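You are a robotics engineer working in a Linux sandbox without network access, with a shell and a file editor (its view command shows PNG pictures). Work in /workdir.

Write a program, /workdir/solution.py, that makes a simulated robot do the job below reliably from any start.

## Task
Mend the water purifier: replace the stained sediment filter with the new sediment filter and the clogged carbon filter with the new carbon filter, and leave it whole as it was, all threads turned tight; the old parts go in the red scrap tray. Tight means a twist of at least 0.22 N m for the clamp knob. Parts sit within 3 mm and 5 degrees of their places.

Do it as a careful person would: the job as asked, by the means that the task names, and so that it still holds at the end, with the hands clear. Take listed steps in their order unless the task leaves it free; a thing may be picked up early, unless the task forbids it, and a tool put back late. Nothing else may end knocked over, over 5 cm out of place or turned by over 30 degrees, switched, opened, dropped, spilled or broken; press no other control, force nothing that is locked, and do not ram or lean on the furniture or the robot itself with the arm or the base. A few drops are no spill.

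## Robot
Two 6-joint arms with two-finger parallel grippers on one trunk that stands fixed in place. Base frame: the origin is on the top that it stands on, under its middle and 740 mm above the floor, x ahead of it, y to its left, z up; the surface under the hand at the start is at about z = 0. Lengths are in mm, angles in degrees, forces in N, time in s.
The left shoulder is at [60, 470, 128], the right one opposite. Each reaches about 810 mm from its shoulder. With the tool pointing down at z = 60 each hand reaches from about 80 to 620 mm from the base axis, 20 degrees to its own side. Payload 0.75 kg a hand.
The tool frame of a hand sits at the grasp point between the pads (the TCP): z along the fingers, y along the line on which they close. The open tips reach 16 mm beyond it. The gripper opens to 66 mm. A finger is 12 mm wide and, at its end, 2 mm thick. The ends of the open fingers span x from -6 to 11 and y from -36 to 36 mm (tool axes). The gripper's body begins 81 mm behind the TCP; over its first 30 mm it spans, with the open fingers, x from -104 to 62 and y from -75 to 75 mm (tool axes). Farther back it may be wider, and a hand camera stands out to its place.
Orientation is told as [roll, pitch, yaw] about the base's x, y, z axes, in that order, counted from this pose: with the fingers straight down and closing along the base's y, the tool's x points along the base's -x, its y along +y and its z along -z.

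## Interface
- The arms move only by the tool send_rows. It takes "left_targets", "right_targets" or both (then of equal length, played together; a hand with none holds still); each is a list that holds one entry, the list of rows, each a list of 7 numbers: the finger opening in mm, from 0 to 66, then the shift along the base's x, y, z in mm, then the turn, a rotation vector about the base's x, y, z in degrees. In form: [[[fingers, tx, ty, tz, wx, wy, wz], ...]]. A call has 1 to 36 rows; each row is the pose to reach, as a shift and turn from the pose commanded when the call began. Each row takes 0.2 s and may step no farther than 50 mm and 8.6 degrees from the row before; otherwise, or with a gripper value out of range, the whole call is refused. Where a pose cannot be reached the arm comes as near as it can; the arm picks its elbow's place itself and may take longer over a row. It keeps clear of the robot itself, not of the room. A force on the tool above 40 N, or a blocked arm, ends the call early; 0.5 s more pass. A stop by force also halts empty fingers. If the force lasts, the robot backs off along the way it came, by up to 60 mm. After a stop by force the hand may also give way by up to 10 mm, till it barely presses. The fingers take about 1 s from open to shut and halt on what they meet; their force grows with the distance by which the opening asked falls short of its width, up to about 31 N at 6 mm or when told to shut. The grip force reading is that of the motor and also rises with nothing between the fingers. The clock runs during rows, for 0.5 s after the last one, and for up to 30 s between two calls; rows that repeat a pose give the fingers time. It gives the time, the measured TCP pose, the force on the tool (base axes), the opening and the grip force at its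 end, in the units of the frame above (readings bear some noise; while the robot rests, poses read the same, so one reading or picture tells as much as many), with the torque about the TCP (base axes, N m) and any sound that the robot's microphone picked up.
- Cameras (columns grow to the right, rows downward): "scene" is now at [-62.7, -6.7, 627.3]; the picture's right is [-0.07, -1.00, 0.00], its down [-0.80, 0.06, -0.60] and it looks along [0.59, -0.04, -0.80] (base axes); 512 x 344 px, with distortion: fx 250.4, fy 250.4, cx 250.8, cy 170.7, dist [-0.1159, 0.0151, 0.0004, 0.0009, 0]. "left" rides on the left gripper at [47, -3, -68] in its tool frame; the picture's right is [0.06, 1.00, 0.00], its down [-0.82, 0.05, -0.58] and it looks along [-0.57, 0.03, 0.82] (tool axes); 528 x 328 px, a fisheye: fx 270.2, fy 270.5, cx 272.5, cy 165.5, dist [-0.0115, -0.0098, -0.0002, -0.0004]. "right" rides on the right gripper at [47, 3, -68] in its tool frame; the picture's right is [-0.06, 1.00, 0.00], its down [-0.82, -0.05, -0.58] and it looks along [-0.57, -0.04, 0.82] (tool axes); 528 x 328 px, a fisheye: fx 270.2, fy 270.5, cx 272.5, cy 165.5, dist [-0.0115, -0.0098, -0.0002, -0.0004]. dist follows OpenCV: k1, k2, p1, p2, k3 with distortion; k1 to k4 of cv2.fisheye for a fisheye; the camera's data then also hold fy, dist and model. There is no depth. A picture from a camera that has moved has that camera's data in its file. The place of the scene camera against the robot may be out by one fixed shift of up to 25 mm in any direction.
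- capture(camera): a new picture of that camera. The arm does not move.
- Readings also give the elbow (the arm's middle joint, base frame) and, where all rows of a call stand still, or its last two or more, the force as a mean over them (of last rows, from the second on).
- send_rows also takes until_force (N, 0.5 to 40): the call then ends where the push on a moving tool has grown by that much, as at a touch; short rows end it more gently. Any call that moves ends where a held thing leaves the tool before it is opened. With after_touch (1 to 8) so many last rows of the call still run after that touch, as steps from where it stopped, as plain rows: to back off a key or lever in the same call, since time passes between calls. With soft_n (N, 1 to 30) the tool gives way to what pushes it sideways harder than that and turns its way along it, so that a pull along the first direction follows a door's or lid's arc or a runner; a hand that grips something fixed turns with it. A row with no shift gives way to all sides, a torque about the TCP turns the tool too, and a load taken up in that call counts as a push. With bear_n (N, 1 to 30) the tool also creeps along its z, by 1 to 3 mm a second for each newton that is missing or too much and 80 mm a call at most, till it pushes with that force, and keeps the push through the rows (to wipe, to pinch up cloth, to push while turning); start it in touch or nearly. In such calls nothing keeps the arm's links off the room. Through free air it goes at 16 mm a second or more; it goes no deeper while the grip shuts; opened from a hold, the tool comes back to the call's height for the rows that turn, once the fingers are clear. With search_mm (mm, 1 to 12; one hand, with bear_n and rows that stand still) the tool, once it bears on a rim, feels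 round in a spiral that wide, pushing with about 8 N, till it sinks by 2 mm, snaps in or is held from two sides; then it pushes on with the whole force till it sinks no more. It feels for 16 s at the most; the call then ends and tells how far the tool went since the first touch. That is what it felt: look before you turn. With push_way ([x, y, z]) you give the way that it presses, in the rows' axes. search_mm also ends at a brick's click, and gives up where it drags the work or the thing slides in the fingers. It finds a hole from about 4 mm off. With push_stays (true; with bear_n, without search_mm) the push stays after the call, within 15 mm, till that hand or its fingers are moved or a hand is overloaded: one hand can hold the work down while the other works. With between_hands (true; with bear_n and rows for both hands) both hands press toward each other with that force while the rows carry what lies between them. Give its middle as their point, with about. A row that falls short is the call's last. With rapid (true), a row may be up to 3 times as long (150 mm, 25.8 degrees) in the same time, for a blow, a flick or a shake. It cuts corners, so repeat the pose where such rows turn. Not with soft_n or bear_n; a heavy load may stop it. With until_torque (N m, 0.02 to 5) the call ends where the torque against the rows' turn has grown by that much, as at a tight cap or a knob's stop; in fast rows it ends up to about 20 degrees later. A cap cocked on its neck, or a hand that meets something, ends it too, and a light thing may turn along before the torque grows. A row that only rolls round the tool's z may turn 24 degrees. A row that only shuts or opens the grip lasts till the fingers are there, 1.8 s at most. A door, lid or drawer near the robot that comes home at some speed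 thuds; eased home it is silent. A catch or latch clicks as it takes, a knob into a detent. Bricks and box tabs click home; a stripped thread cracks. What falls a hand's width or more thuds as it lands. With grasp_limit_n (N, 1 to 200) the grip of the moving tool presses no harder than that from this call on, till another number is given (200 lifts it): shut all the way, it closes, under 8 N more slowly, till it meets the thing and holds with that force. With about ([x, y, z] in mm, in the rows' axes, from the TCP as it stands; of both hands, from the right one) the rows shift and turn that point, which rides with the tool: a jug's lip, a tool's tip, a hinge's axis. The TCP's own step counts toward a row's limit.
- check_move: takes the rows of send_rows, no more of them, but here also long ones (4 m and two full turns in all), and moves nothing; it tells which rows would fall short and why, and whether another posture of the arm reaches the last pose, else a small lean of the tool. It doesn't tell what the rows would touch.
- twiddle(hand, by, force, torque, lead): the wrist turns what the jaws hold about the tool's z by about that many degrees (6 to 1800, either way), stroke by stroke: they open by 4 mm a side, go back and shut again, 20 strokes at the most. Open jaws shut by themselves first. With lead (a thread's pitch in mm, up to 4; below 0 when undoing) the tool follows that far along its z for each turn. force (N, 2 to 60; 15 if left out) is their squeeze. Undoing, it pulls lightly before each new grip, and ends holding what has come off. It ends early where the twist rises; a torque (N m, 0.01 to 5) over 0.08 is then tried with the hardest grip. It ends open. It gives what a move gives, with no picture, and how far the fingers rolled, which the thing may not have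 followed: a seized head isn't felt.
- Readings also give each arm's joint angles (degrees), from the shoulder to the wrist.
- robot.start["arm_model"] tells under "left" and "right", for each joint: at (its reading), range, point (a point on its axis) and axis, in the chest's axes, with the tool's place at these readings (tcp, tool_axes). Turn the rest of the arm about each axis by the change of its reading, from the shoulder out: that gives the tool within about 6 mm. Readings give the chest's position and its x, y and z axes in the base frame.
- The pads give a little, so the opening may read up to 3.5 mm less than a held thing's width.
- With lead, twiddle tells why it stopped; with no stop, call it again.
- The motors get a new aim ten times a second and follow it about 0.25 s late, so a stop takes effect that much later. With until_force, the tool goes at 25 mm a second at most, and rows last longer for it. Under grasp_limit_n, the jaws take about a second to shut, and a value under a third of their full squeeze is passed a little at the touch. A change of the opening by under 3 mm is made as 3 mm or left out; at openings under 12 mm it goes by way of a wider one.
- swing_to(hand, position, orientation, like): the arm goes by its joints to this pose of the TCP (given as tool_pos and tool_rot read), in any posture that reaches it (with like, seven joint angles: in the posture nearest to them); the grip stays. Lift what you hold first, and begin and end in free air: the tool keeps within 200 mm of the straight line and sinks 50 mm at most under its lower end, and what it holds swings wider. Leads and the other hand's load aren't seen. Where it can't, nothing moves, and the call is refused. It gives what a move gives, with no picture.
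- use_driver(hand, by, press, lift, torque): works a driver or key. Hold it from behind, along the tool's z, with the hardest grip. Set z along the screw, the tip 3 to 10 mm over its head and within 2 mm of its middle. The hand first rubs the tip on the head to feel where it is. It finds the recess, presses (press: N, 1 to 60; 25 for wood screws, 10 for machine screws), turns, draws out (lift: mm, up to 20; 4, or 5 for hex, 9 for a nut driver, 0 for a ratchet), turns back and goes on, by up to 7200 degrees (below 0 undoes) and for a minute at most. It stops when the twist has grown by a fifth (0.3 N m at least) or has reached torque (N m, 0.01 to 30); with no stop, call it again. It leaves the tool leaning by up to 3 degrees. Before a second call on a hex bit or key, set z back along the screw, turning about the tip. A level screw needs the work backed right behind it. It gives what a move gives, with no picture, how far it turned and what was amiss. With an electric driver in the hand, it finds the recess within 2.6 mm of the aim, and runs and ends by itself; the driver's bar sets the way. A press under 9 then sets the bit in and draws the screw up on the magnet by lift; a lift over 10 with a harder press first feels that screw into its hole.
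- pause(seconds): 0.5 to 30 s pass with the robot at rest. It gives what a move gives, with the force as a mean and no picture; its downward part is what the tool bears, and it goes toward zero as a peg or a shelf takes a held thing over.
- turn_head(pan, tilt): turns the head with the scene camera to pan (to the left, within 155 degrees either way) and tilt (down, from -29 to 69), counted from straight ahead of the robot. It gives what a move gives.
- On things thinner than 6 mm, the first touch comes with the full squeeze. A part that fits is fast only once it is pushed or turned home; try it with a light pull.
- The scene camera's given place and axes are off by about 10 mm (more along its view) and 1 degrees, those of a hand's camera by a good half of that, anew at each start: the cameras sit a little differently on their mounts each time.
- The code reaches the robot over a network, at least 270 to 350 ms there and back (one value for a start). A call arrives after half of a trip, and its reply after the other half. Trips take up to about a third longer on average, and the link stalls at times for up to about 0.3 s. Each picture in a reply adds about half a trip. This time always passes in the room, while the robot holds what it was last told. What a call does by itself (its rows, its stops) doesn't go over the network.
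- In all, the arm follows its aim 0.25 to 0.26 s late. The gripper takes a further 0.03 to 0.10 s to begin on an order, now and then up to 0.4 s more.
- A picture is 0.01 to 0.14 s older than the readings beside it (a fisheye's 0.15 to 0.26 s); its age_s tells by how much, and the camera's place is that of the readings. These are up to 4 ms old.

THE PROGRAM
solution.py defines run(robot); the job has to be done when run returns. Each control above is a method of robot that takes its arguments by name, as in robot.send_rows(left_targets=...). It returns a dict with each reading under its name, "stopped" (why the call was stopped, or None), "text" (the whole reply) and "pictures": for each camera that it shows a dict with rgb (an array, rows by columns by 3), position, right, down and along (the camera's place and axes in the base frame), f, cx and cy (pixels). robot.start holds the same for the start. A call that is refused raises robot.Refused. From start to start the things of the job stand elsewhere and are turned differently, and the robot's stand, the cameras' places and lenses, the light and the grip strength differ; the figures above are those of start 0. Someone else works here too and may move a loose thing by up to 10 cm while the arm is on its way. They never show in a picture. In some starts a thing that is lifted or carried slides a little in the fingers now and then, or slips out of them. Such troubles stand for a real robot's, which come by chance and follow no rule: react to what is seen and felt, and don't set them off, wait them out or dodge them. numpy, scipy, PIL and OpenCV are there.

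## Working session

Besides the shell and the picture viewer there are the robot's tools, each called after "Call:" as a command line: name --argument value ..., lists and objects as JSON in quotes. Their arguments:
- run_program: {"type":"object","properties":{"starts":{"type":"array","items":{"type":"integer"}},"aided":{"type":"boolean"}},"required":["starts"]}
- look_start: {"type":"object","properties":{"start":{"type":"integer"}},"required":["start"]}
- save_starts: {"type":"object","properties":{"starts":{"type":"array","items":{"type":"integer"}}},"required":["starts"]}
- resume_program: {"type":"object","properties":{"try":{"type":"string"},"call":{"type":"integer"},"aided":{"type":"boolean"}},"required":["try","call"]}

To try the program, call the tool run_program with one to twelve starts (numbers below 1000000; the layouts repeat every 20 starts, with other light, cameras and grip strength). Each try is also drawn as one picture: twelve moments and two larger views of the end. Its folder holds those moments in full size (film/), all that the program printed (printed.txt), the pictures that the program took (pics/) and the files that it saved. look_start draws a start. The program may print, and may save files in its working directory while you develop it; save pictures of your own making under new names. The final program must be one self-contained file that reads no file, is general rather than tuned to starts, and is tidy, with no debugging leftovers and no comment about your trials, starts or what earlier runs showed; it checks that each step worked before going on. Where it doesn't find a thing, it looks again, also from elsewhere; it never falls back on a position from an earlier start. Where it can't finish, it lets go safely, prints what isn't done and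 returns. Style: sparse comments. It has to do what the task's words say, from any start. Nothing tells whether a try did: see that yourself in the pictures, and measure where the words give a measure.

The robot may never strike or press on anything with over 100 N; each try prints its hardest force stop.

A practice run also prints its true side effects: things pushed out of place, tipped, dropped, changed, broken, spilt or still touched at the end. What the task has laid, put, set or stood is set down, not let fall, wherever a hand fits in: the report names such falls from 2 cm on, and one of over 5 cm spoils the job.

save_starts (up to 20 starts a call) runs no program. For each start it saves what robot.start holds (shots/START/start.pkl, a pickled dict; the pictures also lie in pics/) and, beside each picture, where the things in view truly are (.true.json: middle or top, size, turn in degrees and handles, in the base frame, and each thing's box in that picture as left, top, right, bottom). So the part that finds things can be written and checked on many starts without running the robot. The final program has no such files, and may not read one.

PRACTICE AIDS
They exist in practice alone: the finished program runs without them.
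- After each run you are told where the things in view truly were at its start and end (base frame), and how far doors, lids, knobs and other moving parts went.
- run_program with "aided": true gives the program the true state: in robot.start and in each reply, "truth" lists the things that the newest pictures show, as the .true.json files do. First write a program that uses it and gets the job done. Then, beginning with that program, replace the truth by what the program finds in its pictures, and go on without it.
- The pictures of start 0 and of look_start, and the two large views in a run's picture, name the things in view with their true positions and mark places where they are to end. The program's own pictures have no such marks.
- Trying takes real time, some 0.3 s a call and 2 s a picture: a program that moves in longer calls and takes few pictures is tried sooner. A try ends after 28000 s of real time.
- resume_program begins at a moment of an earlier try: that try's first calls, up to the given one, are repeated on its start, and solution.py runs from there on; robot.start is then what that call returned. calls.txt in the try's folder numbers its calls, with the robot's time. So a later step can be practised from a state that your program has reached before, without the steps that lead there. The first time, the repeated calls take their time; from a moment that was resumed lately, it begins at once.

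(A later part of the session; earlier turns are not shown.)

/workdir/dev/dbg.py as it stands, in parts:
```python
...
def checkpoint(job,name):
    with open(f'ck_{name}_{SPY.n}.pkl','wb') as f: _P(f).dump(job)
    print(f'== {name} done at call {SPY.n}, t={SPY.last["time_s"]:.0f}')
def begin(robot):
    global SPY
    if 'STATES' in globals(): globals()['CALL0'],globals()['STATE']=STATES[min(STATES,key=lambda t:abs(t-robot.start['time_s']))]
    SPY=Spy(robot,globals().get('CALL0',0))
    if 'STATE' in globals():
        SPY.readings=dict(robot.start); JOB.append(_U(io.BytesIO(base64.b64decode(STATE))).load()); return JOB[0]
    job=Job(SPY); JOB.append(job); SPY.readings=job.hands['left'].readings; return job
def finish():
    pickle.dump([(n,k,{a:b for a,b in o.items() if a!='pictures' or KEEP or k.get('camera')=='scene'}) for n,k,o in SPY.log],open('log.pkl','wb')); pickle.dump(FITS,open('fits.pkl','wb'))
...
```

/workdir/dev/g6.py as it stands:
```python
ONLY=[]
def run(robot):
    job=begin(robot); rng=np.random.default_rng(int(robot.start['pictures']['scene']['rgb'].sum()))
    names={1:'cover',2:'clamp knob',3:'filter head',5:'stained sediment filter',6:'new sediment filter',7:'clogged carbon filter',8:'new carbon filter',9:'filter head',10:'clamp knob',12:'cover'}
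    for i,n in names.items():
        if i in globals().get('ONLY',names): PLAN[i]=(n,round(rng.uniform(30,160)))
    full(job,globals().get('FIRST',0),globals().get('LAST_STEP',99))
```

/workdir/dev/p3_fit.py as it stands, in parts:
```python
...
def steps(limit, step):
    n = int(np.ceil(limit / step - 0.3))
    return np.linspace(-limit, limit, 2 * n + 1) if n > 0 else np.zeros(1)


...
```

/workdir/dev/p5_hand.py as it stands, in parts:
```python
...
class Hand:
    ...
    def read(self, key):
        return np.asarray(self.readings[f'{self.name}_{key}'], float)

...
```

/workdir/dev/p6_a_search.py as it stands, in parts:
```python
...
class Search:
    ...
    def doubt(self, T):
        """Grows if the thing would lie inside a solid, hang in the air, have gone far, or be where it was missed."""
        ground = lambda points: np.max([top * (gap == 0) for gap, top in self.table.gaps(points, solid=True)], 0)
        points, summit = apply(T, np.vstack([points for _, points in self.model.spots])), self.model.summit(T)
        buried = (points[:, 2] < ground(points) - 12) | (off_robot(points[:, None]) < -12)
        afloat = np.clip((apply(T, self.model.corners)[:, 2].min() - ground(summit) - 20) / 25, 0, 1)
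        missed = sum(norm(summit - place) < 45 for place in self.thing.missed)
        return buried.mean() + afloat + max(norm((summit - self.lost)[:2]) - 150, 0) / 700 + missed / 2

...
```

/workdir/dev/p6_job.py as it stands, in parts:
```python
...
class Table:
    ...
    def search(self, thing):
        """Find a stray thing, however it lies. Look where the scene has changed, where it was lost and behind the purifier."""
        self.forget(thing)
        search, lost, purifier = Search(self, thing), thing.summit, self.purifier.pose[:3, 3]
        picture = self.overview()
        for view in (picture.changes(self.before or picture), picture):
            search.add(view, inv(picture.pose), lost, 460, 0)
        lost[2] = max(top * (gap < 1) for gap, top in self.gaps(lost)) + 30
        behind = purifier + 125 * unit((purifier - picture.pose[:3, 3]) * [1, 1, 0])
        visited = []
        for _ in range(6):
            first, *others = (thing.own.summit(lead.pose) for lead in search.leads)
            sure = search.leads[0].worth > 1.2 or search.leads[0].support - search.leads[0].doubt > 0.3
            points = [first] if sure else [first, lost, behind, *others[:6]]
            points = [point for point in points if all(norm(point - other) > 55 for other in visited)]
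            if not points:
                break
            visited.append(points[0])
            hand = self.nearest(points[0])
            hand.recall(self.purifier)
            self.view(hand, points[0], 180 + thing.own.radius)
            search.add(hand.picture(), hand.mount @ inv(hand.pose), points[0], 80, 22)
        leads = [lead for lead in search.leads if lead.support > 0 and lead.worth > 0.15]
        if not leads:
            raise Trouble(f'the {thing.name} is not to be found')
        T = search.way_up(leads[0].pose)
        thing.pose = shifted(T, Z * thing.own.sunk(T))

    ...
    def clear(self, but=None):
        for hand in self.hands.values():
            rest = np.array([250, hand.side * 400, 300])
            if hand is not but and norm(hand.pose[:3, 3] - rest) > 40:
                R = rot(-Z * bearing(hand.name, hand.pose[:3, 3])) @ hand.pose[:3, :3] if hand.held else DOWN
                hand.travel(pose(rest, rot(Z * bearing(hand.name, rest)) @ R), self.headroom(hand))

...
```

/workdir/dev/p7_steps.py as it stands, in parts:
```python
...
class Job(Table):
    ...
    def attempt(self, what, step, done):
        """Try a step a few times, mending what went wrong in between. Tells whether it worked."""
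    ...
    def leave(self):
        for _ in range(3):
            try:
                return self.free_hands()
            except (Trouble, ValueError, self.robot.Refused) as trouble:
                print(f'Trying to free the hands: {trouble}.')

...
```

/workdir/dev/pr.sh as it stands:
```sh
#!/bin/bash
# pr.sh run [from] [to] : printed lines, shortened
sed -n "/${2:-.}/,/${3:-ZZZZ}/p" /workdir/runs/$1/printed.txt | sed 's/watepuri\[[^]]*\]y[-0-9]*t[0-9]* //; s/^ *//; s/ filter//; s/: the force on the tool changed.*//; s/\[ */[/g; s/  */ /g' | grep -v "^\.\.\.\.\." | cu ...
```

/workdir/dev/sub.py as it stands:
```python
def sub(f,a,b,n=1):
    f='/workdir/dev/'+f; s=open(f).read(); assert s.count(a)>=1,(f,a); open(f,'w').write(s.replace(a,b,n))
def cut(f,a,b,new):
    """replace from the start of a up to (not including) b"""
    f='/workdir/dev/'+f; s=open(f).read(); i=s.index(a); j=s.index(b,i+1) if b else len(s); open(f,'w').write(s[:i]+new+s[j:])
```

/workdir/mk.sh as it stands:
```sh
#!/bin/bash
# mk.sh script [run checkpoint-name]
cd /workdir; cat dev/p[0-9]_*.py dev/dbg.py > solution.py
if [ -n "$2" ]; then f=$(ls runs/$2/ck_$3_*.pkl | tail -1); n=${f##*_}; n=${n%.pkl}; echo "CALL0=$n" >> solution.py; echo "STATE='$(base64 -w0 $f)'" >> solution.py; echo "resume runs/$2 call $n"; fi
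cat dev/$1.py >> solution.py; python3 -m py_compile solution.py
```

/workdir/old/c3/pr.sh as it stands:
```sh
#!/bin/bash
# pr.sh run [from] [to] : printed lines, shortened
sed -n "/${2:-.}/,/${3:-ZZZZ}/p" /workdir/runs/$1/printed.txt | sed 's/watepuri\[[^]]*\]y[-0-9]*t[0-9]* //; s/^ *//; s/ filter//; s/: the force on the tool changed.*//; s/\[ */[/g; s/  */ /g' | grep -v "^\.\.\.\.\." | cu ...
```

```bash
cd /workdir && python3 - <<'E'
exec(open('/workdir/dev/sub.py').read())
sub('p6_a_search.py',"- 150, 0) / 700","- 150, 0) / 1000")
sub('p6_job.py',"[first, lost, behind, *others[:6]]","[first, lost, behind, *others]")
E
cat > dev/g10.py <<'E'
def run(robot):
    job=begin(robot); rng=np.random.default_rng(int(robot.start['pictures']['scene']['rgb'].sum()))
    S=list(job.steps())
    try:
        for i in (0,1,12,1,12):
            DROPS.clear()
            if i: DROPS['cover']=[rng.uniform(30,170)]; print('PLAN',i,DROPS)
            if not job.attempt(*S[i]): print('GAVE UP',i); break
            checkpoint(job,'s%d'%i)
        else: print('ALL DONE')
        job.leave()
    finally: finish(); print('.'*2500)
E
./mk.sh g10; cat dev/sum.sh
```

```text
#!/bin/bash
for r in /workdir/runs/$1_*; do echo "--- $(basename $r)"; grep -aE "^(SLIP|Trying|GAVE|ALL DONE|   SEARCH|Traceback|[A-Za-z]*Error|== recovered|Not done|The purifier)|STOP.*limit|STOP.*block" $r/printed.txt | sed 's/ filter//g; s/\[ */[/g; s/  */ /g; s/ done at call//; s/slipped out of the fingers/slipped/' | grep -v "slipped\.$" | cut -c1-150; done
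```

Call:
run_program --starts '[70,71,72,73]' --aided true

```text
start 70: the program ran to its end; ended at 966 s after 340 calls; force stops 0; side effects: none; picture: runs/068_start70/film.png
truly, at the start (base frame, mm): water purifier middle [203.0, -22.0, 83.0], turned -168.0 degrees; new sediment filter middle [314.0, 288.0, 54.0], turned -88.0 degrees; new carbon filter middle [317.0, 216.0, 54.0], turned -88.0 degrees; membrane filter middle [200.0, -61.0, 76.0], turned -168.0 degrees; mineral filter middle [275.0, -45.0, 76.0], turned -168.0 degrees; purifier cover middle [229.0, -16.0, 164.0], turned -168.0 degrees; clogged carbon filter middle [184.0, 13.0, 76.0], turned -168.0 degrees; scrap top [373.0, -307.0, 4.0], turned -86.0 degrees; red scrap tray middle [373.0, -307.0, 15.0], turned -86.0 degrees; purifier leaflet middle [539.0, 31.0, 133.0], turned -96.0 degrees; purple spares tray middle [315.0, 252.0, 7.0], turned -88.0 degrees
truly, at the end (base frame, mm): water purifier middle [203.0, -22.0, 83.0], turned -168.0 degrees; new sediment filter middle [331.0, 359.0, 22.0], turned 107.0 degrees; new carbon filter middle [350.0, 296.0, 31.0], turned 116.0 degrees; membrane filter middle [200.0, -61.0, 76.0], turned -168.0 degrees; mineral filter middle [275.0, -45.0, 76.0], turned -168.0 degrees; purifier cover middle [229.0, -16.0, 164.0], turned 12.0 degrees; stained sediment filter middle [259.0, 29.0, 76.0], turned -168.0 degrees; clogged carbon filter middle [184.0, 14.0, 76.0], turned -168.0 degrees; scrap top [373.0, -307.0, 4.0], turned -86.0 degrees; red scrap tray middle [373.0, -307.0, 15.0], turned -86.0 degrees; purple spares tray middle [316.0, 252.0, 7.0], turned -88.0 degrees; blue shorts middle [461.0, 478.0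, 33.0], its own corners (two of the hem, then the upper outer ends) [[471.0, 524.0, 1.0], [342.0, 515.0, 1.0], [343.0, 410.0, 5.0], [491.0, 385.0, 2.0]], the middle of its top edge [385.0, 458.0, 1.0], 18% lying open
......................................................................................................................................................................................................................................................................................................................................................................................................................................................................................................................................................................................................................................................................................................................................................................................................................................................................................................................................................................................................................................................................................................................................................................................................................................................................................................................................................................................................................................................................................................................................................................................................................................................................................................................................................................................................................................................................................................................................................................................................................................................................................................................................................................................................................................................................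.............................................................................................................................................................................................................................................................................................................................

start 71: the program ran to its end; ended at 873 s after 304 calls; force stops 0; side effects: none; picture: runs/068_start71/film.png
truly, at the start (base frame, mm): water purifier middle [283.0, -79.0, 83.0], turned -83.0 degrees; new sediment filter middle [334.0, 329.0, 54.0], turned 177.0 degrees; new carbon filter middle [390.0, 261.0, 54.0], turned -84.0 degrees; purifier cover middle [280.0, -51.0, 164.0], turned -83.0 degrees; stained sediment filter middle [238.0, -18.0, 76.0], turned -83.0 degrees; clogged carbon filter middle [247.0, -94.0, 76.0], turned -83.0 degrees; scrap top [388.0, -345.0, 4.0], turned -118.0 degrees; purifier leaflet middle [607.0, -37.0, 133.0], turned -90.0 degrees; purple spares tray middle [386.0, 296.0, 7.0], turned -84.0 degrees; red scrap tray middle [388.0, -345.0, 15.0], turned -118.0 degrees
truly, at the end (base frame, mm): water purifier middle [283.0, -79.0, 83.0], turned -83.0 degrees; new sediment filter middle [334.0, 329.0, 54.0], turned 177.0 degrees; new carbon filter middle [390.0, 261.0, 54.0], turned -84.0 degrees; filter head middle [280.0, -51.0, 135.0], turned -83.0 degrees; purifier cover middle [280.0, -51.0, 164.0], turned -83.0 degrees; stained sediment filter middle [238.0, -18.0, 76.0], turned -83.0 degrees; clogged carbon filter middle [247.0, -94.0, 76.0], turned -83.0 degrees; scrap top [388.0, -345.0, 4.0], turned -118.0 degrees; red scrap tray middle [388.0, -345.0, 15.0], turned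 -118.0 degrees; purple spares tray middle [386.0, 296.0, 7.0], turned -84.0 degrees; blue shorts middle [511.0, 528.0, 34.0], its own corners (two of the hem, then the upper outer ends) [[521.0, 574.0, 1.0], [392.0, 565.0, 1.0], [393.0, 460.0, 6.0], [541.0, 435.0, 2.0]], the middle of its top edge [435.0, 508.0, 1.0], 18% lying open
................................................................................................................................................................................................................................................................................................................................................................................................................................................................................................................................................................................................................................................................................................................................................................................................................................................................................................................................................................................................................................................................................................................................................................................................................................................................................................................................................................................................................................................................................................................................................................................................................................................................................................................................................................................................................................................................................................................................................................................................................................................................................................................................................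...................................................................................................................................................................................................................................................................................................................................................................................................................................................

start 72: the program ran to its end; ended at 651 s after 156 calls; force stops 0; side effects: wp cover on the floor; picture: runs/068_start72/film.png
truly, at the start (base frame, mm): water purifier middle [221.0, -52.0, 83.0], turned -75.0 degrees; new sediment filter middle [325.0, 322.0, 54.0], turned -88.0 degrees; new carbon filter middle [368.0, 251.0, 54.0], turned -74.0 degrees; purifier cover middle [214.0, -25.0, 164.0], turned -75.0 degrees; stained sediment filter middle [168.0, 2.0, 76.0], turned -75.0 degrees; clogged carbon filter middle [187.0, -72.0, 76.0], turned -75.0 degrees; scrap top [370.0, -280.0, 4.0], turned -96.0 degrees; red scrap tray middle [370.0, -280.0, 15.0], turned -96.0 degrees; purple spares tray middle [358.0, 285.0, 7.0], turned -74.0 degrees; purifier leaflet middle [592.0, -3.0, 133.0], turned -89.0 degrees
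truly, at the end (base frame, mm): water purifier middle [221.0, -52.0, 83.0], turned -75.0 degrees; new sediment filter middle [325.0, 322.0, 54.0], turned -88.0 degrees; new carbon filter middle [368.0, 251.0, 54.0], turned -74.0 degrees; membrane filter middle [261.0, -52.0, 76.0], turned -75.0 degrees; mineral filter middle [241.0, 21.0, 76.0], turned -75.0 degrees; filter head middle [214.0, -25.0, 135.0], turned -75.0 degrees; clamp knob middle [214.0, -25.0, 162.0], turned -75.0 degrees; stained sediment filter middle [168.0, 2.0, 76.0], turned -75.0 degrees; clogged carbon filter middle [187.0, -72.0, 76.0], turned -75.0 degrees; scrap top [370.0, -280.0, 4.0], turned -96.0 degrees; red scrap tray middle [370.0, -280.0, 15.0], turned -96.0 degrees; purple spares tray middle [358.0, 285.0, 7.0], turned -74.0 degrees; blue shorts middle [511.0, 528.0, 34.0], its own corners (two of the hem, then the upper outer ends) [[521.0, 574.0, 1.0], [392.0, 565.0, 1.0], [393.0, 460.0, 6.0], [541.0, 435.0, 2.0]], the middle of its top edge [435.0, 508.0, 1.0], 18% lying open
.................................................................................................................................................................................................................................................................................................................................................................................................................................................................................................................................................................................................................................................................................................................................................................................................................................................................................................................................................................................................................................................................................................................................................................................................................................................................................................................................................................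..................................................................................................................................................................................................................................................................................................................................................................................................................................................................................................................................................................................................................................................................................................................................................................................................................................................................................................................................................................................................................................................................................................................................................................................................................................

start 73: the program ran to its end; ended at 950 s after 328 calls; force stops 0; side effects: none; picture: runs/068_start73/film.png
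truly, at the start (base frame, mm): water purifier middle [197.0, 10.0, 83.0], turned -134.0 degrees; new sediment filter middle [347.0, 273.0, 54.0], turned 152.0 degrees; new carbon filter middle [386.0, 204.0, 54.0], turned -91.0 degrees; membrane filter middle [218.0, -24.0, 76.0], turned -134.0 degrees; mineral filter middle [270.0, 31.0, 76.0], turned -134.0 degrees; purifier cover middle [216.0, 30.0, 164.0], turned -134.0 degrees; stained sediment filter middle [215.0, 83.0, 76.0], turned -134.0 degrees; clogged carbon filter middle [163.0, 28.0, 76.0], turned -134.0 degrees; scrap top [340.0, -267.0, 4.0], turned -81.0 degrees; purple spares tray middle [386.0, 240.0, 7.0], turned -91.0 degrees; red scrap tray middle [340.0, -267.0, 15.0], turned -81.0 degrees; purifier leaflet middle [615.0, -100.0, 133.0], turned -94.0 degrees
truly, at the end (base frame, mm): water purifier middle [197.0, 10.0, 83.0], turned -134.0 degrees; new sediment filter middle [347.0, 273.0, 54.0], turned 152.0 degrees; new carbon filter middle [386.0, 204.0, 54.0], turned -91.0 degrees; membrane filter middle [218.0, -24.0, 76.0], turned -134.0 degrees; mineral filter middle [270.0, 31.0, 76.0], turned -134.0 degrees; purifier cover middle [217.0, 30.0, 164.0], turned 137.0 degrees; clogged carbon filter middle [163.0, 28.0, 76.0], turned -134.0 degrees; scrap top [337.0, -268.0, 4.0], turned -81.0 degrees; red scrap tray middle [337.0, -268.0, 15.0], turned -81.0 degrees; purple spares tray middle [386.0, 240.0, 7.0], turned -91.0 degrees; blue shorts middle [511.0, 478.0, 34.0], its own corners (two of the hem, then the upper outer ends) [[521.0, 524.0, 1.0], [392.0, 515.0, 1.0], [393.0, 410.0, 6.0], [541.0, 385.0, 2.0]], the middle of its top edge [435.0, 458.0, 1.0], 18% lying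 open
..........................................................................................................................................................................................................................................................................................................................................................................................................................................................................................................................................................................................................................................................................................................................................................................................................................................................................................................................................................................................................................................................................................................................................................................................................................................................................................................................................................................................................................................................................................................................................................................................................................................................................................................................................................................................................................................................................................................................................................................................................................................................................................................................................................................................................................................................................................................................................................................................................................................................................................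.........................................................................................................
```

```bash
cd /workdir && dev/sum.sh 068; grep -n -B12 -A3 'SLIP' runs/068_start72/printed.txt | cut -c1-190 | tail -50
```

```text
--- 068_start70
SLIP 28 cover at [199.5 74.4 192.2] t=66 w 0.0
 SEARCH #34 54s cover [220.7 22.2 166.5] lean 6 puricove[220, 30, 166]y-168t5
SLIP 51 cover at [192.8 -239.6 16.8] t=158 stopped in row 5 (right hand): the held thing left the tool; w 0.0
 SEARCH #58 34s cover [188. -240. 43.1] lean 3 puricove[186, -249, 39]y178t0
== recovered 82, t=244
SLIP 98 cover at [192.1 -232.7 123. ] t=285 w 0.0
 SEARCH #106 36s cover [180.9 -263.9 39.2] lean 1 puricove[182, -269, 39]y-177t0
== recovered 130, t=374
SLIP 201 cover at [184.9 116.4 155. ] t=556 w 0.0
 SEARCH #207 37s cover [189.8 265.7 40.7] lean 169 puricove[185, 272, 39]y165t180
== recovered 241, t=691
SLIP 258 cover at [202.5 -143.3 161.5] t=737 w 0.0
 SEARCH #265 42s cover [200.2 -208.2 45. ] lean 4 puricove[202, -214, 39]y-16t0
== recovered 287, t=828
ALL DONE
--- 068_start71
SLIP 32 cover at [234.9 30.8 192.1] t=77 w 0.0
 SEARCH #38 55s cover [38.9 245.9 38.6] lean 178 puricove[45, 241, 39]y137t180
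== recovered 70, t=207
SLIP 87 cover at [213.3 -277.8 89.1] t=251 w 0.0
 SEARCH #95 40s cover [205.9 -283.3 42.3] lean 3 puricove[206, -284, 39]y-16t0
== recovered 118, t=345
SLIP 178 cover at [225.5 42.5 192.3] t=500 w 0.0
 SEARCH #184 37s cover [45.4 104.3 44.9] lean 160 puricove[53, 100, 42]y150t160
== recovered 218, t=636
SLIP 237 cover at [56.7 202.8 27.4] t=682 w 0.0
 SEARCH #245 42s cover [14.3 230.4 39.6] lean 1 puricove[22, 227, 39]y-88t0
== recovered 269, t=778
ALL DONE
--- 068_start72
SLIP 29 cover at [212. 40.1 187.6] t=76 w 0.0
 SEARCH #51 109s cover [212.9 -23.2 110.4] lean 5 puricove[-775, 775, -701]y125t180
Trying to take the cover off: the cover is not where it was seen.
 SEARCH #76 89s cover [210.3 -34.1 123.5] lean 4 
Trying to take the cover off: the right hand has no way to take the cover.
 SEARCH #97 82s cover [217.6 -15.3 105.1] lean 7 puricove[-775, 775, -701]y125t180
Trying to take the cover off: the cover is not where it was seen.
 SEARCH #123 99s cover [209.6 -35. 124. ] lean 1 puricove[-775, 775, -701]y125t180
Trying to take the cover off: the cover is not where it was seen.
 SEARCH #148 99s cover [189.3 -51.3 116.5] lean 9 puricove[-775, 775, -701]y125t180
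Trying to take the cover off: the cover is not where it was seen.
GAVE UP 1
--- 068_start73
SLIP 27 cover at [177.6 -68.8 195.5] t=71 w 0.0
 SEARCH #33 55s cover [442. -219.6 40.7] lean 169 puricove[435, -213, 41]y-180t168
== recovered 69, t=212
SLIP 85 cover at [229.7 270.6 101.8] t=252 w 0.0
 SEARCH #93 42s cover [220.3 292.8 38.5] lean 0 puricove[213, 292, 39]y180t0
== recovered 114, t=334
SLIP 187 cover at [208.9 -8.6 190.5] t=532 w 0.0
 SEARCH #193 43s cover [223.2 29.7 159.8] lean 0 puricove[217, 29, 164]y137t0
== recovered 215, t=627
SLIP 231 cover at [236.3 208.7 155.1] t=670 w 0.0
 SEARCH #238 43s cover [220.8 263. 39.2] lean 1 puricove[213, 263, 39]y176t0
== recovered 259, t=756
ALL DONE
8-== s0 done at call 13, t=22
9-PLAN 1 {'cover': [83.02396726011438]}
10-      look #17 l purifier ok q0.90 c1.00 4.2s [232.6 -19.8] y14.1 d [19.4  3.3] skew [ 5.3 -1.7] rise -0.1 puricove[214, -25, 164]y-75t0
11-      choose left cover cost 6 spin 25 lean 4 0.6s
12-      look #19 l purifier ok q0.96 c0.98 1.0s [236.9 -17. ] y14.2 d [4.2 2.8] skew [ 5.8 -1.6] rise -1.5 puricove[214, -25, 164]y-75t0
13-      look #22 l purifier ok q0.94 c0.97 1.4s [237.2 -16.6] y14.7 d [0.4 0.4] skew [ 6.1 -1.6] rise -1.2 puricove[214, -25, 164]y-75t0
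14-      look #25 l purifier ok q0.84 c0.80 0.5s [238. -17.] y15.4 d [ 0.8 -0.4] skew [ 6.3 -1.7] rise -1.6 puricove[214, -25, 164]y-75t0
15-    close_in #25 t65 left [239.7 -18.6 204.6] z [  3.2  -3.  -57.1] q6 26.1 F [  3.4 -10.2   2.4] Tz -0.03 w 54.0
16-    seize #26 t68 left [239.1 -17.7 205.2] z [  3.   -2.8 -57.2] q6 26.1 F [-0.4  4.3  0.4] Tz 0.00 w 32.8
17-    lift #27 t71 left [239.  -17.7 265.1] z [  3.4  -3.9 -57.1] q6 27.7 F [ 0.2  0.1 -1.1] Tz -0.06 w 32.8
18-   DROP cover
19-      SOUND 29 ['heard: thud']
20:SLIP 29 cover at [212.   40.1 187.6] t=76  w 0.0
21-Trying to take the cover off: the cover slipped out of the fingers.
22-== trouble done at call 29, t=76
23-      hunt #33 22s at [212.  40. 264.] 0.10/0.00/0.1 [191. -27. 156.] l12 | 0.03/0.00/0.1 [ 98. -53.  39.] l179 | -0.02/-0.00/0.0 [ 90. -23.  40.] l176 puricove[-776, 775, -701]y124t178
```

```bash
cd /workdir && (echo "ONLY=[3,5,6,7,8,9,10]"; cat dev/g4.py) > dev/g6.py; ./mk.sh g6; mkdir -p old/c8 && cp dev/p*.py old/c8/
```

```text
(no output)
```

Call:
run_program --starts '[74,75,76,77]' --aided true

```text
start 74: the program crashed; ended at 1141 s after 383 calls; force stops 0; side effects: none; picture: runs/069_start74/film.png
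truly, at the start (base frame, mm): water purifier middle [304.0, -10.0, 83.0], turned -70.0 degrees; new sediment filter middle [364.0, 335.0, 54.0], turned 40.0 degrees; new carbon filter middle [383.0, 266.0, 54.0], turned -89.0 degrees; purifier cover middle [295.0, 16.0, 164.0], turned -70.0 degrees; stained sediment filter middle [246.0, 39.0, 76.0], turned -70.0 degrees; clogged carbon filter middle [272.0, -33.0, 76.0], turned -70.0 degrees; scrap top [324.0, -313.0, 4.0], turned -116.0 degrees; red scrap tray middle [324.0, -313.0, 15.0], turned -116.0 degrees; purple spares tray middle [382.0, 302.0, 7.0], turned -89.0 degrees; purifier leaflet middle [603.0, -51.0, 133.0], turned -88.0 degrees
truly, at the end (base frame, mm): water purifier middle [304.0, -10.0, 83.0], turned -70.0 degrees; new sediment filter middle [246.0, 39.0, 76.0], turned 92.0 degrees; new carbon filter middle [383.0, 266.0, 54.0], turned -89.0 degrees; membrane filter middle [343.0, -7.0, 76.0], turned -70.0 degrees; mineral filter middle [318.0, 64.0, 76.0], turned -70.0 degrees; filter head middle [193.0, -193.0, 17.0], turned -3.0 degrees; purifier cover middle [33.0, -232.0, 39.0], turned 0.0 degrees; clamp knob middle [180.0, 286.0, 11.0], turned -82.0 degrees; stained sediment filter middle [369.0, -302.0, 54.0], turned -137.0 degrees; clogged carbon filter middle [271.0, -87.0, 45.0], turned -48.0 degrees; scrap top [324.0, -313.0, 4.0], turned -116.0 degrees; red scrap tray middle [324.0, -313.0, 15.0], turned -116.0 degrees; purple spares tray middle [382.0, 302.0, 7.0], turned -89.0 degrees; purifier leaflet middle [603.0, -51.0, 133.0], turned -88.0 degrees; blue shorts middle [511.0, 528.0, 34.0], its own corners (two of the hem, then the upper outer ends) [[521.0, 574.0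, 1.0], [392.0, 565.0, 1.0], [393.0, 460.0, 6.0], [541.0, 435.0, 2.0]], the middle of its top edge [435.0, 508.0, 1.0], 18% lying open
..............................................................................................................................................................................................................................................................................................................................................................................................................................................................................................................................................
Traceback (most recent call last):
  File "solution.py", line 2004, in run
    full(job,globals().get('FIRST',0),globals().get('LAST_STEP',99))
    ~~~~^^^^^^^^^^^^^^^^^^^^^^^^^^^^^^^^^^^^^^^^^^^^^^^^^^^^^^^^^^^^
  File "solution.py", line 1982, in full
    if not job.attempt(*s): print('GAVE UP',s[0]); break
           ~~~~~~~~~~~^^^^
  File "solution.py", line 1818, in attempt
    self.recover()
    ~~~~~~~~~~~~^^
  File "solution.py", line 1974, in recover
    checkpoint(j,'trouble'); _recover(j); checkpoint(j,'recovered')
                             ~~~~~~~~^^^
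  File "solution.py", line 1803, in recover
    self.search(thing)
    ~~~~~~~~~~~^^^^^^^
  File "solution.py", line 1914, in search
    try: _search(j,th)
         ~~~~~~~^^^^^^
  File "solution.py", line 1180, in search
    T = search.way_up(leads[0].pose)
  File "solution.py", line 1072, in way_up
    return T if self.model.period else max(self.model.ends(T), key=credit)
                                       ~~~^^^^^^^^^^^^^^^^^^^^^^^^^^^^^^^^
  File "solution.py", line 1071, in <lambda>
    credit = lambda end: max(self.weigh(view, end, 25).credit for view in self.views[2:]) - 0.06 * end[2, 2]
                         ~~~^^^^^^^^^^^^^^^^^^^^^^^^^^^^^^^^^^^^^^^^^^^^^^^^^^^^^^^^^^^^^
  File "solution.py", line 1071, in <genexpr>
    credit = lambda end: max(self.weigh(view, end, 25).credit for view in self.views[2:]) - 0.06 * end[2, 2]
                             ~~~~~~~~~~^^^^^^^^^^^^^^^
  File "solution.py", line 1033, in weigh
    T = sweep(coarse(picture, self.model, camera @ T), self.model, camera, T, radius, 0, 0, 1)[0][1]
        ~~~~~~~~~~~~~~~~~~~~~~~~~~~~~~~~~~~~~~~~~~~~~~~~~~~~~~~~~~~~~~~~~~~~~~~~~~~~~~~~~~~~~~^^^
IndexError: list index out of range

start 75: the program ran to its end; ended at 2896 s after 973 calls; force stops 0; side effects: none; picture: runs/069_start75/film.png
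truly, at the start (base frame, mm): water purifier middle [329.0, 0.0, 83.0], turned -116.0 degrees; new sediment filter middle [395.0, 278.0, 54.0], turned -104.0 degrees; new carbon filter middle [378.0, 208.0, 54.0], turned -104.0 degrees; membrane filter middle [359.0, -26.0, 76.0], turned -116.0 degrees; purifier cover middle [341.0, 25.0, 164.0], turned -116.0 degrees; stained sediment filter middle [324.0, 76.0, 76.0], turned -116.0 degrees; clogged carbon filter middle [291.0, 8.0, 76.0], turned -116.0 degrees; scrap top [382.0, -377.0, 4.0], turned -83.0 degrees; purple spares tray middle [386.0, 243.0, 7.0], turned -104.0 degrees; purifier leaflet middle [597.0, -116.0, 133.0], turned -85.0 degrees; red scrap tray middle [382.0, -377.0, 15.0], turned -83.0 degrees
truly, at the end (base frame, mm): water purifier middle [329.0, 0.0, 83.0], turned -116.0 degrees; new sediment filter middle [324.0, 76.0, 76.0], turned -139.0 degrees; new carbon filter middle [291.0, 7.0, 76.0], turned -54.0 degrees; membrane filter middle [359.0, -26.0, 76.0], turned -116.0 degrees; filter head middle [341.0, 26.0, 135.0], turned -116.0 degrees; purifier cover middle [340.0, 26.0, 164.0], turned -116.0 degrees; clamp knob middle [341.0, 25.0, 162.0], turned -155.0 degrees; stained sediment filter middle [407.0, -342.0, 54.0], turned 175.0 degrees; clogged carbon filter middle [361.0, -413.0, 54.0], turned -65.0 degrees; scrap top [382.0, -377.0, 4.0], turned -83.0 degrees; red scrap tray middle [382.0, -377.0, 15.0], turned -83.0 degrees; purple spares tray middle [383.0, 244.0, 7.0], turned -103.0 degrees; blue shorts middle [511.0, 478.0, 34.0], its own corners (two of the hem, then the upper outer ends) [[521.0, 524.0, 1.0], [392.0, 515.0, 1.0], [393.0, 410.0, 6.0], [541.0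, 385.0, 2.0]], the middle of its top edge [435.0, 458.0, 1.0], 18% lying open
.................................................................................................................................................................................................................................................................................................................................................................................................................................................................................................................................................................................................................................................................................................................................................................................................................................................................................................................................................................................................................................................................................................................................................................................................................................................................................................................................................................................................................................................................................................................................................................................................................................................................................................................................................................................................................................................................................................................................................................................................................................................................................................................................................................................................................................................................................................................................................................................................................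..................................................................................................................................................................................

start 76: the program ran to its end; ended at 2565 s after 927 calls; force stops 0; side effects: none; picture: runs/069_start76/film.png
truly, at the start (base frame, mm): water purifier middle [344.0, 50.0, 83.0], turned -100.0 degrees; new sediment filter middle [325.0, 331.0, 54.0], turned 121.0 degrees; new carbon filter middle [328.0, 254.0, 54.0], turned -108.0 degrees; membrane filter middle [379.0, 33.0, 76.0], turned -100.0 degrees; purifier cover middle [349.0, 77.0, 164.0], turned -100.0 degrees; stained sediment filter middle [318.0, 121.0, 76.0], turned -100.0 degrees; clogged carbon filter middle [304.0, 47.0, 76.0], turned -100.0 degrees; scrap top [317.0, -307.0, 4.0], turned -104.0 degrees; purple spares tray middle [340.0, 288.0, 7.0], turned -108.0 degrees; purifier leaflet middle [569.0, -23.0, 133.0], turned -88.0 degrees; red scrap tray middle [317.0, -307.0, 15.0], turned -104.0 degrees
truly, at the end (base frame, mm): water purifier middle [344.0, 50.0, 83.0], turned -101.0 degrees; new sediment filter middle [319.0, 121.0, 76.0], turned 38.0 degrees; new carbon filter middle [305.0, 46.0, 76.0], turned -34.0 degrees; filter head middle [349.0, 76.0, 135.0], turned 171.0 degrees; purifier cover middle [348.0, 72.0, 168.0], turned 170.0 degrees; clamp knob middle [349.0, 77.0, 162.0], turned -114.0 degrees; stained sediment filter middle [354.0, -286.0, 54.0], turned 172.0 degrees; clogged carbon filter middle [288.0, -332.0, 54.0], turned 53.0 degrees; scrap top [317.0, -307.0, 4.0], turned -104.0 degrees; red scrap tray middle [317.0, -307.0, 15.0], turned -104.0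 degrees; purple spares tray middle [340.0, 288.0, 7.0], turned -108.0 degrees; blue shorts middle [461.0, 528.0, 34.0], its own corners (two of the hem, then the upper outer ends) [[471.0, 574.0, 1.0], [342.0, 565.0, 1.0], [343.0, 460.0, 6.0], [491.0, 435.0, 2.0]], the middle of its top edge [385.0, 508.0, 1.0], 18% lying open
......................................................................................................................................................................................................................................................................................................................................................................................................................................................................................................................................................................................................................................................................................................................................................................................................................................................................................................................................................................................................................................................................................................................................................................................................................................................................................................................................................................................................................................................................................................................................................................................................................................................................................................................................................................................................................................................................................................................................................................................................................................................................................................................................................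.............................................................................................................................................................................................................................................................................................................................................................................................................................................

start 77: the program ran to its end; ended at 1224 s after 450 calls; force stops 0; side effects: none; picture: runs/069_start77/film.png
truly, at the start (base frame, mm): water purifier middle [301.0, -95.0, 83.0], turned -90.0 degrees; new sediment filter middle [331.0, 284.0, 54.0], turned -81.0 degrees; new carbon filter middle [342.0, 213.0, 54.0], turned -81.0 degrees; membrane filter middle [339.0, -105.0, 76.0], turned -90.0 degrees; mineral filter middle [340.0, -29.0, 76.0], turned -90.0 degrees; purifier cover middle [301.0, -67.0, 164.0], turned -90.0 degrees; stained sediment filter middle [264.0, -29.0, 76.0], turned -90.0 degrees; clogged carbon filter middle [263.0, -105.0, 76.0], turned -90.0 degrees; scrap top [348.0, -320.0, 4.0], turned -97.0 degrees; red scrap tray middle [348.0, -320.0, 15.0], turned -97.0 degrees; purple spares tray middle [337.0, 248.0, 7.0], turned -81.0 degrees; purifier leaflet middle [554.0, -107.0, 133.0], turned -90.0 degrees
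truly, at the end (base frame, mm): water purifier middle [301.0, -95.0, 83.0], turned -90.0 degrees; new sediment filter middle [125.0, -83.0, 50.0], turned -150.0 degrees; new carbon filter middle [342.0, 213.0, 54.0], turned -81.0 degrees; membrane filter middle [344.0, -104.0, 78.0], turned -91.0 degrees; mineral filter middle [340.0, -29.0, 76.0], turned -90.0 degrees; filter head middle [10.0, -222.0, 17.0], turned 1.0 degrees; purifier cover middle [19.0, 236.0, 39.0], turned -103.0 degrees; clamp knob middle [139.0, 70.0, 11.0], turned -113.0 degrees; stained sediment filter middle [383.0, -293.0, 54.0], turned 102.0 degrees; clogged carbon filter middle [285.0, -113.0, 79.0], turned -99.0 degrees; scrap top [348.0, -320.0, 4.0], turned -97.0 degrees; red scrap tray middle [348.0, -320.0, 15.0], turned -97.0 degrees; purple spares tray middle [337.0, 248.0, 7.0], turned -81.0 degrees; blue shorts middle [461.0, 478.0, 34.0], its own corners (two of the hem, then the upper outer ends) [[471.0, 524.0, 1.0], [342.0, 515.0, 1.0], [343.0, 410.0, 6.0], [491.0, 385.0, 2.0]], the middle of its top edge [385.0, 458.0, 1.0], 18% lying open
............................................................................................................................................................................................................................................................................................................................................................................................................................................................................................................................................................................................................................................................................................................................................................................................................................................................................................................................................................................................................................................................................................................................................................................................................................................................................................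.......................................................................................................................................................................................................................................................................................................................................................................................................................................................................................................................................................................................................................................................................................................................................................................................................................................................................................................................................................................................................................................................................................................................................................................................................................................................................................................
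```

```bash
cd /workdir && dev/sum.sh 069
```

```text
--- 069_start74
SLIP 111 head at [207.8 87. 179. ] t=283 w 0.0
 SEARCH #118 19s head [181.9 160. 19. ] lean 173 filthead[178, 160, 17]y118t180
== recovered 155, t=410
SLIP 176 stained sediment at [195.3 64.9 59.4] t=488 w 0.0
 SEARCH #201 123s stained sediment [235.3 41.8 78.2] lean 1 staisedi[246, 39, 76]y-70t0
== recovered 225, t=671
SLIP 285 new sediment at [255.9 187.8 27. ] t=824 w 0.0
 SEARCH #293 36s new sediment [231.9 114.2 22.5] lean 91 newsedi[226, 117, 22]y97t90
== recovered 329, t=966
SLIP 371 clogged carbon at [251.2 -184.9 54.8] t=1087 w 0.0
 SEARCH #383 63s clogged carbon [250.7 -185.3 104.8] lean 1 clogcarb[271, -87, 45]y-48t54
Traceback (most recent call last):
IndexError: list index out of range
--- 069_start75
SLIP 128 head at [280.2 94. 177.3] t=335 w 0.0
 SEARCH #135 21s head [146.2 72.5 16.6] lean 180 filthead[143, 65, 17]y-122t180
Trying to take the head off: the right hand does not get to the head.
 SEARCH #166 26s head [171.6 73. 16.7] lean 180 
== recovered 213, t=588
SLIP 233 stained sediment at [303.9 117. 54.3] t=651 w 0.0
 SEARCH #253 102s stained sediment [331. 83.5 77.6] lean 178 staisedi[324, 76, 76]y-119t0
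== recovered 279, t=811
SLIP 337 new sediment at [292.8 187.5 42.9] t=956 w 0.0
 SEARCH #345 45s new sediment [338.4 261.1 50.3] lean 179 newsedi[340, 255, 54]y-107t0
== recovered 373, t=1071
SLIP 411 clogged carbon at [234.2 -54.2 65.3] t=1178 w 0.0
 SEARCH #438 131s clogged carbon [194.2 -92.7 50.9] lean 177 clogcarb[167, -91, 22]y-40t90
Trying to scrap the clogged carbon: the clogged carbon is not where it was seen.
 SEARCH #466 66s clogged carbon [166.8 -88.6 23.3] lean 92 clogcarb[167, -91, 22]y-40t90
== recovered 505, t=1520
SLIP 569 new carbon at [258.7 122.8 31.6] t=1685 w 0.0
 SEARCH #577 53s new carbon [12. 246.4 22.2] lean 90 newcarb[12, 248, 22]y-23t90
Trying to fit the new carbon: the right hand does not get to the new carbon.
 SEARCH #630 65s new carbon [23.9 224.5 22.3] lean 90 newcarb[24, 226, 22]y-21t90
== recovered 665, t=2018
SLIP 708 head at [229.9 -187.2 104. ] t=2138 w 0.0
 SEARCH #717 21s head [229.5 -209.5 17.4] lean 1 filthead[228, -213, 17]y-32t0
Trying to put the head back: the head is not where it was seen.
 SEARCH #731 21s head [301. -172.6 17.8] lean 1 filthead[299, -177, 17]y-33t0
== recovered 756, t=2279
SLIP 813 clamp knob at [197. -34.5 123. ] t=2437 w 0.0
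 SEARCH #821 28s clamp knob [144.1 -48.7 10.5] lean 0 clamknob[144, -50, 11]y154t0
== recovered 848, t=2547
ALL DONE
--- 069_start76
SLIP 123 head at [338.1 72.3 169.8] t=303 w 0.0
 SEARCH #134 28s head [334.2 73.6 133. ] lean 1 filthead[349, 77, 136]y-100t0
== recovered 157, t=395
SLIP 177 stained sediment at [289.6 147.6 58. ] t=456 w 0.0
 SEARCH #185 38s stained sediment [320.8 104.7 80.5] lean 157 staisedi[324, 113, 81]y-102t24
== recovered 213, t=562
SLIP 253 new sediment at [253.8 206. 38.1] t=663 w 0.0
 SEARCH #261 34s new sediment [341.4 314. 22.5] lean 89 newsedi[342, 321, 26]y100t90
== recovered 287, t=762
SLIP 327 clogged carbon at [260. -30.5 63.5] t=868 w 0.0
 SEARCH #335 38s clogged carbon [219.9 -55.1 22. ] lean 90 clogcarb[216, -51, 22]y-41t90
Trying to scrap the clogged carbon: the left hand cannot reach so far.
 SEARCH #368 39s clogged carbon [151.3 58.5 22.7] lean 89 clogcarb[159, 66, 22]y3t90
== recovered 410, t=1131
SLIP 455 new carbon at [248.7 168.5 50. ] t=1246 w 0.0
 SEARCH #463 33s new carbon [118.6 189.9 22.5] lean 89 newcarb[122, 197, 22]y0t90
== recovered 503, t=1394
Trying to put the head back: the head is not where it was seen.
== recovered 540, t=1494
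SLIP 562 head at [116.8 181.1 30.6] t=1545 w 0.0
 SEARCH #571 23s head [44.9 167.2 19.3] lean 2 filthead[50, 176, 17]y-162t0
== recovered 594, t=1631
SLIP 644 clamp knob at [246.6 -42.6 120.6] t=1757 w 0.0
 SEARCH #652 22s clamp knob [209.4 -62.4 10.5] lean 0 clamknob[205, -59, 11]y-153t0
== recovered 680, t=1864
SLIP 837 cover at [347.5 89.2 164.1] t=2298 stopped in row 4 (right hand): the held thing left the tool; w 0.0
 SEARCH #844 36s cover [330.1 50.2 168.2] lean 4 puricove[337, 60, 171]y-91t5
== recovered 869, t=2402
ALL DONE
--- 069_start77
SLIP 122 head at [226.2 -148.4 160. ] t=307 w 0.0
 SEARCH #130 22s head [213.2 -201.3 31. ] lean 13 filthead[209, -192, 31]y-44t13
== recovered 156, t=393
SLIP 176 stained sediment at [243.7 -3.7 61.2] t=472 w 0.0
 SEARCH #184 55s stained sediment [171.8 -67.8 22.1] lean 90 staisedi[164, -62, 22]y-113t90
== recovered 222, t=625
SLIP 256 new sediment at [273.7 186.6 36.4] t=707 w 0.0
 SEARCH #264 37s new sediment [311.2 261.4 50.1] lean 0 newsedi[311, 259, 54]y-82t0
== recovered 291, t=811
Trying to fit the new sediment: the purifier is not where it was seen.
== recovered 318, t=880
Trying to fit the new sediment: the purifier cannot be made out.
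== recovered 352, t=968
Trying to fit the new sediment: the purifier cannot be made out.
== recovered 386, t=1057
Trying to fit the new sediment: the purifier cannot be made out.
== recovered 419, t=1142
Trying to fit the new sediment: the purifier cannot be made out.
GAVE UP fit the new sediment
```

```bash
cd /workdir && W=200 dev/pr.sh 069_start76 | tail -62
```

```text
guide #823 q0.00 guess [-0.2 1.3 21.1] seen [0.5 2.1 21. ] y0.4 lean [0. -0.] true [3.1 2.7] 19.0 y1 t3
bear 7.5 #825 t2270 right [353.5 76.9 213.4] z [8.5 33.7 -45.5] q6 -22.0 F [3.4 5.2 7.6] Tz -0.06 w 27.7
inspect #827 cover ok [40.2 2.1 75. ] axis [-30.5 -2.5] at [351.8 82.8 171.1] y-8.6 puricove[346, 68, 211]y-98t3
guide #828 q0.00 guess [-3.9 -1.6 46.1] seen [7.7 -1.1 45.7] y2.4 lean [2.4 2.1] true [9. -1.7] 47.0 y3 t2
guide #831 q0.00 guess [-0. -0.1 57.4] seen [-3.2 8.1 57.4] y0.1 lean [0.5 -0.3] true [1.1 -3.2] 59.0 y1 t2
guide #834 q0.00 guess [-1.7 -0.2 44.9] seen [-2.1 -0. 45. ] y-0.1 lean [-0.1 0. ] true [1.7 -11.2] 47.0 y1 t2
guide #836 q0.00 guess [0.3 0.3 51.7] seen [0.1 -8.8 51.7] y0.3 lean [0.1 0.3] true [3.6 -10.9] 53.0 y1 t1
STOP 837 stopped in row 4 (right hand): the held thing left the tool; the commanded pose is now the measured one
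SLIP 837 cover at [347.5 89.2 164.1] t=2298 stopped in row 4 (right hand): the held thing left the tool; w 0.0
Trying to put the cover back: the cover slipped out of the fingers.
== trouble done at call 837, t=2298
hunt #842 10s at [347. 89. 241.] 0.28/0.00/0.1 [344. 49. 158.] l9 | 0.27/0.00/0.1 [345. 49. 156.] l9 | 0.26/0.00/0.1 [345. 48. 156.] l7 puricove[337, 60, 171]y-91t5
hunt #842 12s at [347. 89. 241.] 0.38/0.00/0.0 [339. 50. 164.] l9 | 0.37/0.00/0.0 [340. 50. 163.] l9 | 0.37/0.00/0.0 [340. 50. 163.] l9 puricove[337, 60, 171]y-91t5
hunt #844 6s at [339. 50. 204.] 1.07/0.67/0.0 [330. 50. 168.] l4 | 1.05/0.68/0.0 [330. 50. 168.] l4 | 1.05/0.68/0.0 [330. 50. 168.] l4 puricove[337, 60, 171]y-91t5
SEARCH #844 36s cover [330.1 50.2 168.2] lean 4 puricove[337, 60, 171]y-91t5
choose left cover cost 6 spin 44 lean 4 0.4s
choose left cover cost 437 spin 45 lean 133 0.1s
choose right cover cost 12 spin -21 lean 24 0.6s
choose right cover cost 448 spin -81 lean 139 0.1s
look #846 l cover ok q0.87 c1.00 0.8s [330.1 50.8 168.1] l4 d [-0.1 0.9 -0.1 0.4 0.2 -0.2] puricove[337, 60, 171]y-91t5
choose left cover cost 6 spin 44 lean 4 0.6s
look #848 l cover ok q0.91 c0.98 0.6s [328.9 51.3 167.6] l5 d [-0.9 0.6 -0.4 0.3 -0.4 -0.7] puricove[337, 60, 171]y-91t5
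look #851 l cover ok q0.86 c0.98 0.8s [329.3 51.5 167.5] l5 d [0.5 0.2 -0.1 0.1 -0.2 -0.3] puricove[337, 60, 171]y-91t5
look #854 l cover ok q0.83 c0.94 0.3s [330.1 51.6 167.9] l5 d [0.9 0.1 0.3 -0.1 -0.1 -0.5] puricove[337, 60, 171]y-91t5
close_in #854 t2367 left [328.1 47.9 209.2] z [3.8 3.4 -57.1] q6 41.3 F [3.2 -6.5 0.7] Tz -0.02 w 54.0
seize #855 t2370 left [327.4 48.6 209.5] z [3.6 3.6 -57.1] q6 41.3 F [-2.6 3. 1.1] Tz -0.02 w 32.9
lift #856 t2373 left [326.7 49.5 268.9] z [3.8 3. -57.1] q6 38.1 F [-1.2 2.8 -2. ] Tz 0.04 w 32.9
carry #857 t2379 left [20.8 235. 113.5] z [-0.1 -1.3 -57.3] q6 -3.2 F [0.6 -2.3 -4.2] Tz -0.02 w 32.9
inspect #858 cover ok [0.6 0.1 79.7] axis [0.3 -0.1] at [20.9 233.8 33.8] y-89.9 puricove[28, 240, 75]y-177t1
bear 8.6 #860 t2384 left [18.5 226.3 88.3] z [0.1 -1. -57.3] q6 -3.4 F [0.8 -0.2 0.8] Tz -0.04 w 32.9
bear 1.6 #861 t2386 left [18.3 226.4 81.3] z [0.1 -0.9 -57.3] q6 -3.4 F [-0.3 -1.2 1.4] Tz -0.07 w 32.9
bear -0.0 #862 t2388 left [18.2 225.9 79.7] z [0.1 -1.1 -57.3] q6 -3.3 F [-1.4 -1.3 5.3] Tz -0.04 w 32.9
bear -0.1 #863 t2391 left [18.2 225.9 79.6] z [-0. -1.1 -57.3] q6 -3.3 F [0.2 -2.2 5.4] Tz -0.01 w 32.9
look #866 l cover ok q0.93 c0.90 0.6s [20.9 229.2] y-90.2 d [2.6 4.3] skew [-2.7 0.9] rise 0.0 puricove[26, 231, 39]y-178t0
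look #869 l purifier ok q0.85 c0.98 2.4s [338.6 74.9] y-98.7 d [-2.6 6.6] skew [-2.8 1.5] rise -1.2 filthead[349, 76, 135]y171t0 clamknob[349, 77, 162]y-114t0
== recovered done at call 869, t=2402
spot #873 purifier ok q0.80 c0.76 0.4s [346.7 66.9 0. ] y-100 puricove[26, 231, 39]y-178t0
choose right cover cost 22 spin -23 lean 40 0.7s
look #876 r cover ok q0.89 c1.00 1.6s [33.7 229.2] y-88.7 d [12.7 -0. ] skew [-1.8 0.7] rise -6.0 puricove[26, 231, 39]y-178t0
choose right cover cost 21 spin -1 lean 36 0.6s
look #878 r cover ok q0.86 c1.00 0.7s [30.6 234.1] y-89.2 d [-3. 4.9] skew [-1.5 0.2] rise -6.9 puricove[26, 231, 39]y-178t0
look #881 r cover ok q0.82 c0.85 0.8s [29.7 236.8] y-89.7 d [-0.9 2.7] skew [-1.3 -0.2] rise -7.8 puricove[26, 231, 39]y-178t0
look #884 r cover ok q0.87 c0.93 0.7s [30.5 234. ] y-89.3 d [0.8 -2.8] skew [-1.5 0.2] rise -7.3 puricove[26, 231, 39]y-178t0
look #888 r cover ok q0.82 c0.67 0.2s [29.7 236.8] y-89.7 d [-0.7 2.8] skew [-1.5 -0.2] rise -8.2 puricove[26, 231, 39]y-178t0
look #892 r cover ok q0.70 c0.66 0.2s [29.8 237.2] y-89.8 d [0.1 0.4] skew [-1.3 -0.2] rise -8.0 puricove[27, 230, 39]y-178t0
look #896 r cover ok q0.78 c0.69 0.3s [30.7 235.3] y-89.5 d [0.9 -1.9] skew [-1.4 -0.2] rise -8.1 puricove[27, 229, 39]y-178t0
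look #899 r cover ok q0.71 c0.58 0.3s [31.8 234.3] y-89.3 d [1.1 -1. ] skew [-1.4 -0.2] rise -8.2 puricove[28, 228, 39]y-177t0
close_in #899 t2487 right [31.6 230. 77.3] z [-0.4 33.7 -46.3] q6 2.6 F [-0.8 11.4 0.5] Tz 0.03 w 54.0
seize #900 t2490 right [32.1 229.7 77.6] z [-0.4 33.6 -46.4] q6 2.6 F [1.6 -0.6 -0.3] Tz -0.03 w 32.9
lift #901 t2492 right [32.9 229. 104.6] z [-0.3 33.5 -46.5] q6 2.7 F [0.5 -16.7 -3.7] Tz 0.02 w 32.9
inspect #902 cover ok [39.6 0.7 67. ] axis [-32.6 -0. ] at [32. 236.1 27.1] y-88.2 puricove[28, 228, 66]y-177t0
carry #903 t2498 right [353.6 85.5 273. ] z [6.7 32.4 -46.8] q6 -16.0 F [-2.4 -3.5 -2.3] Tz -0.07 w 32.9
inspect #904 cover ok [39.7 0.7 67. ] axis [-32.4 -0.2] at [353.6 91.9 195.4] y-101.1 puricove[350, 91, 236]y170t1
guide #905 q0.00 guess [-5.5 -1.8 70.4] seen [-16.3 -0.8 70.9] y-90.4 lean [0.8 0.7] true [-13.4 -1.9] 72.0 y-89 t1
guide #908 q0.00 guess [2.4 0. 56. ] seen [0.5 36.5 56.2] y-88.3 lean [0.2 -0.2] true [4.9 -1.4] 58.0 y-88 t1
guide #911 q0.00 guess [0.5 -0.9 53.7] seen [-0.1 -34.8 53.5] y-88.6 lean [0.1 -0.1] true [4.1 -39.3] 55.0 y-90 t1
guide #914 q0.00 guess [0.1 0.2 54.8] seen [1.3 -1.4 54.8] y-89.7 lean [0.1 -0.1] true [6.4 -4.2] 56.0 y-91 t1
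guide #917 q0.00 guess [0.9 1.7 18.4] seen [0.3 1.8 18.3] y-89.7 lean [0. -0.1] true [5.8 -1.3] 20.0 y-92 t1
guide #920 q0.00 guess [-0.8 -0.2 26.1] seen [0.1 -1.5 25.9] y-90.9 lean [0.6 0.1] true [5. -2.4] 28.0 y-92 t1
bear 2.6 #922 t2553 right [351.2 67.6 205.1] z [8.9 32.1 -46.6] q6 -19.8 F [2.2 5. 4.3] Tz 0.02 w 32.9
== s12 done at call 927, t=2564
ALL DONE
```

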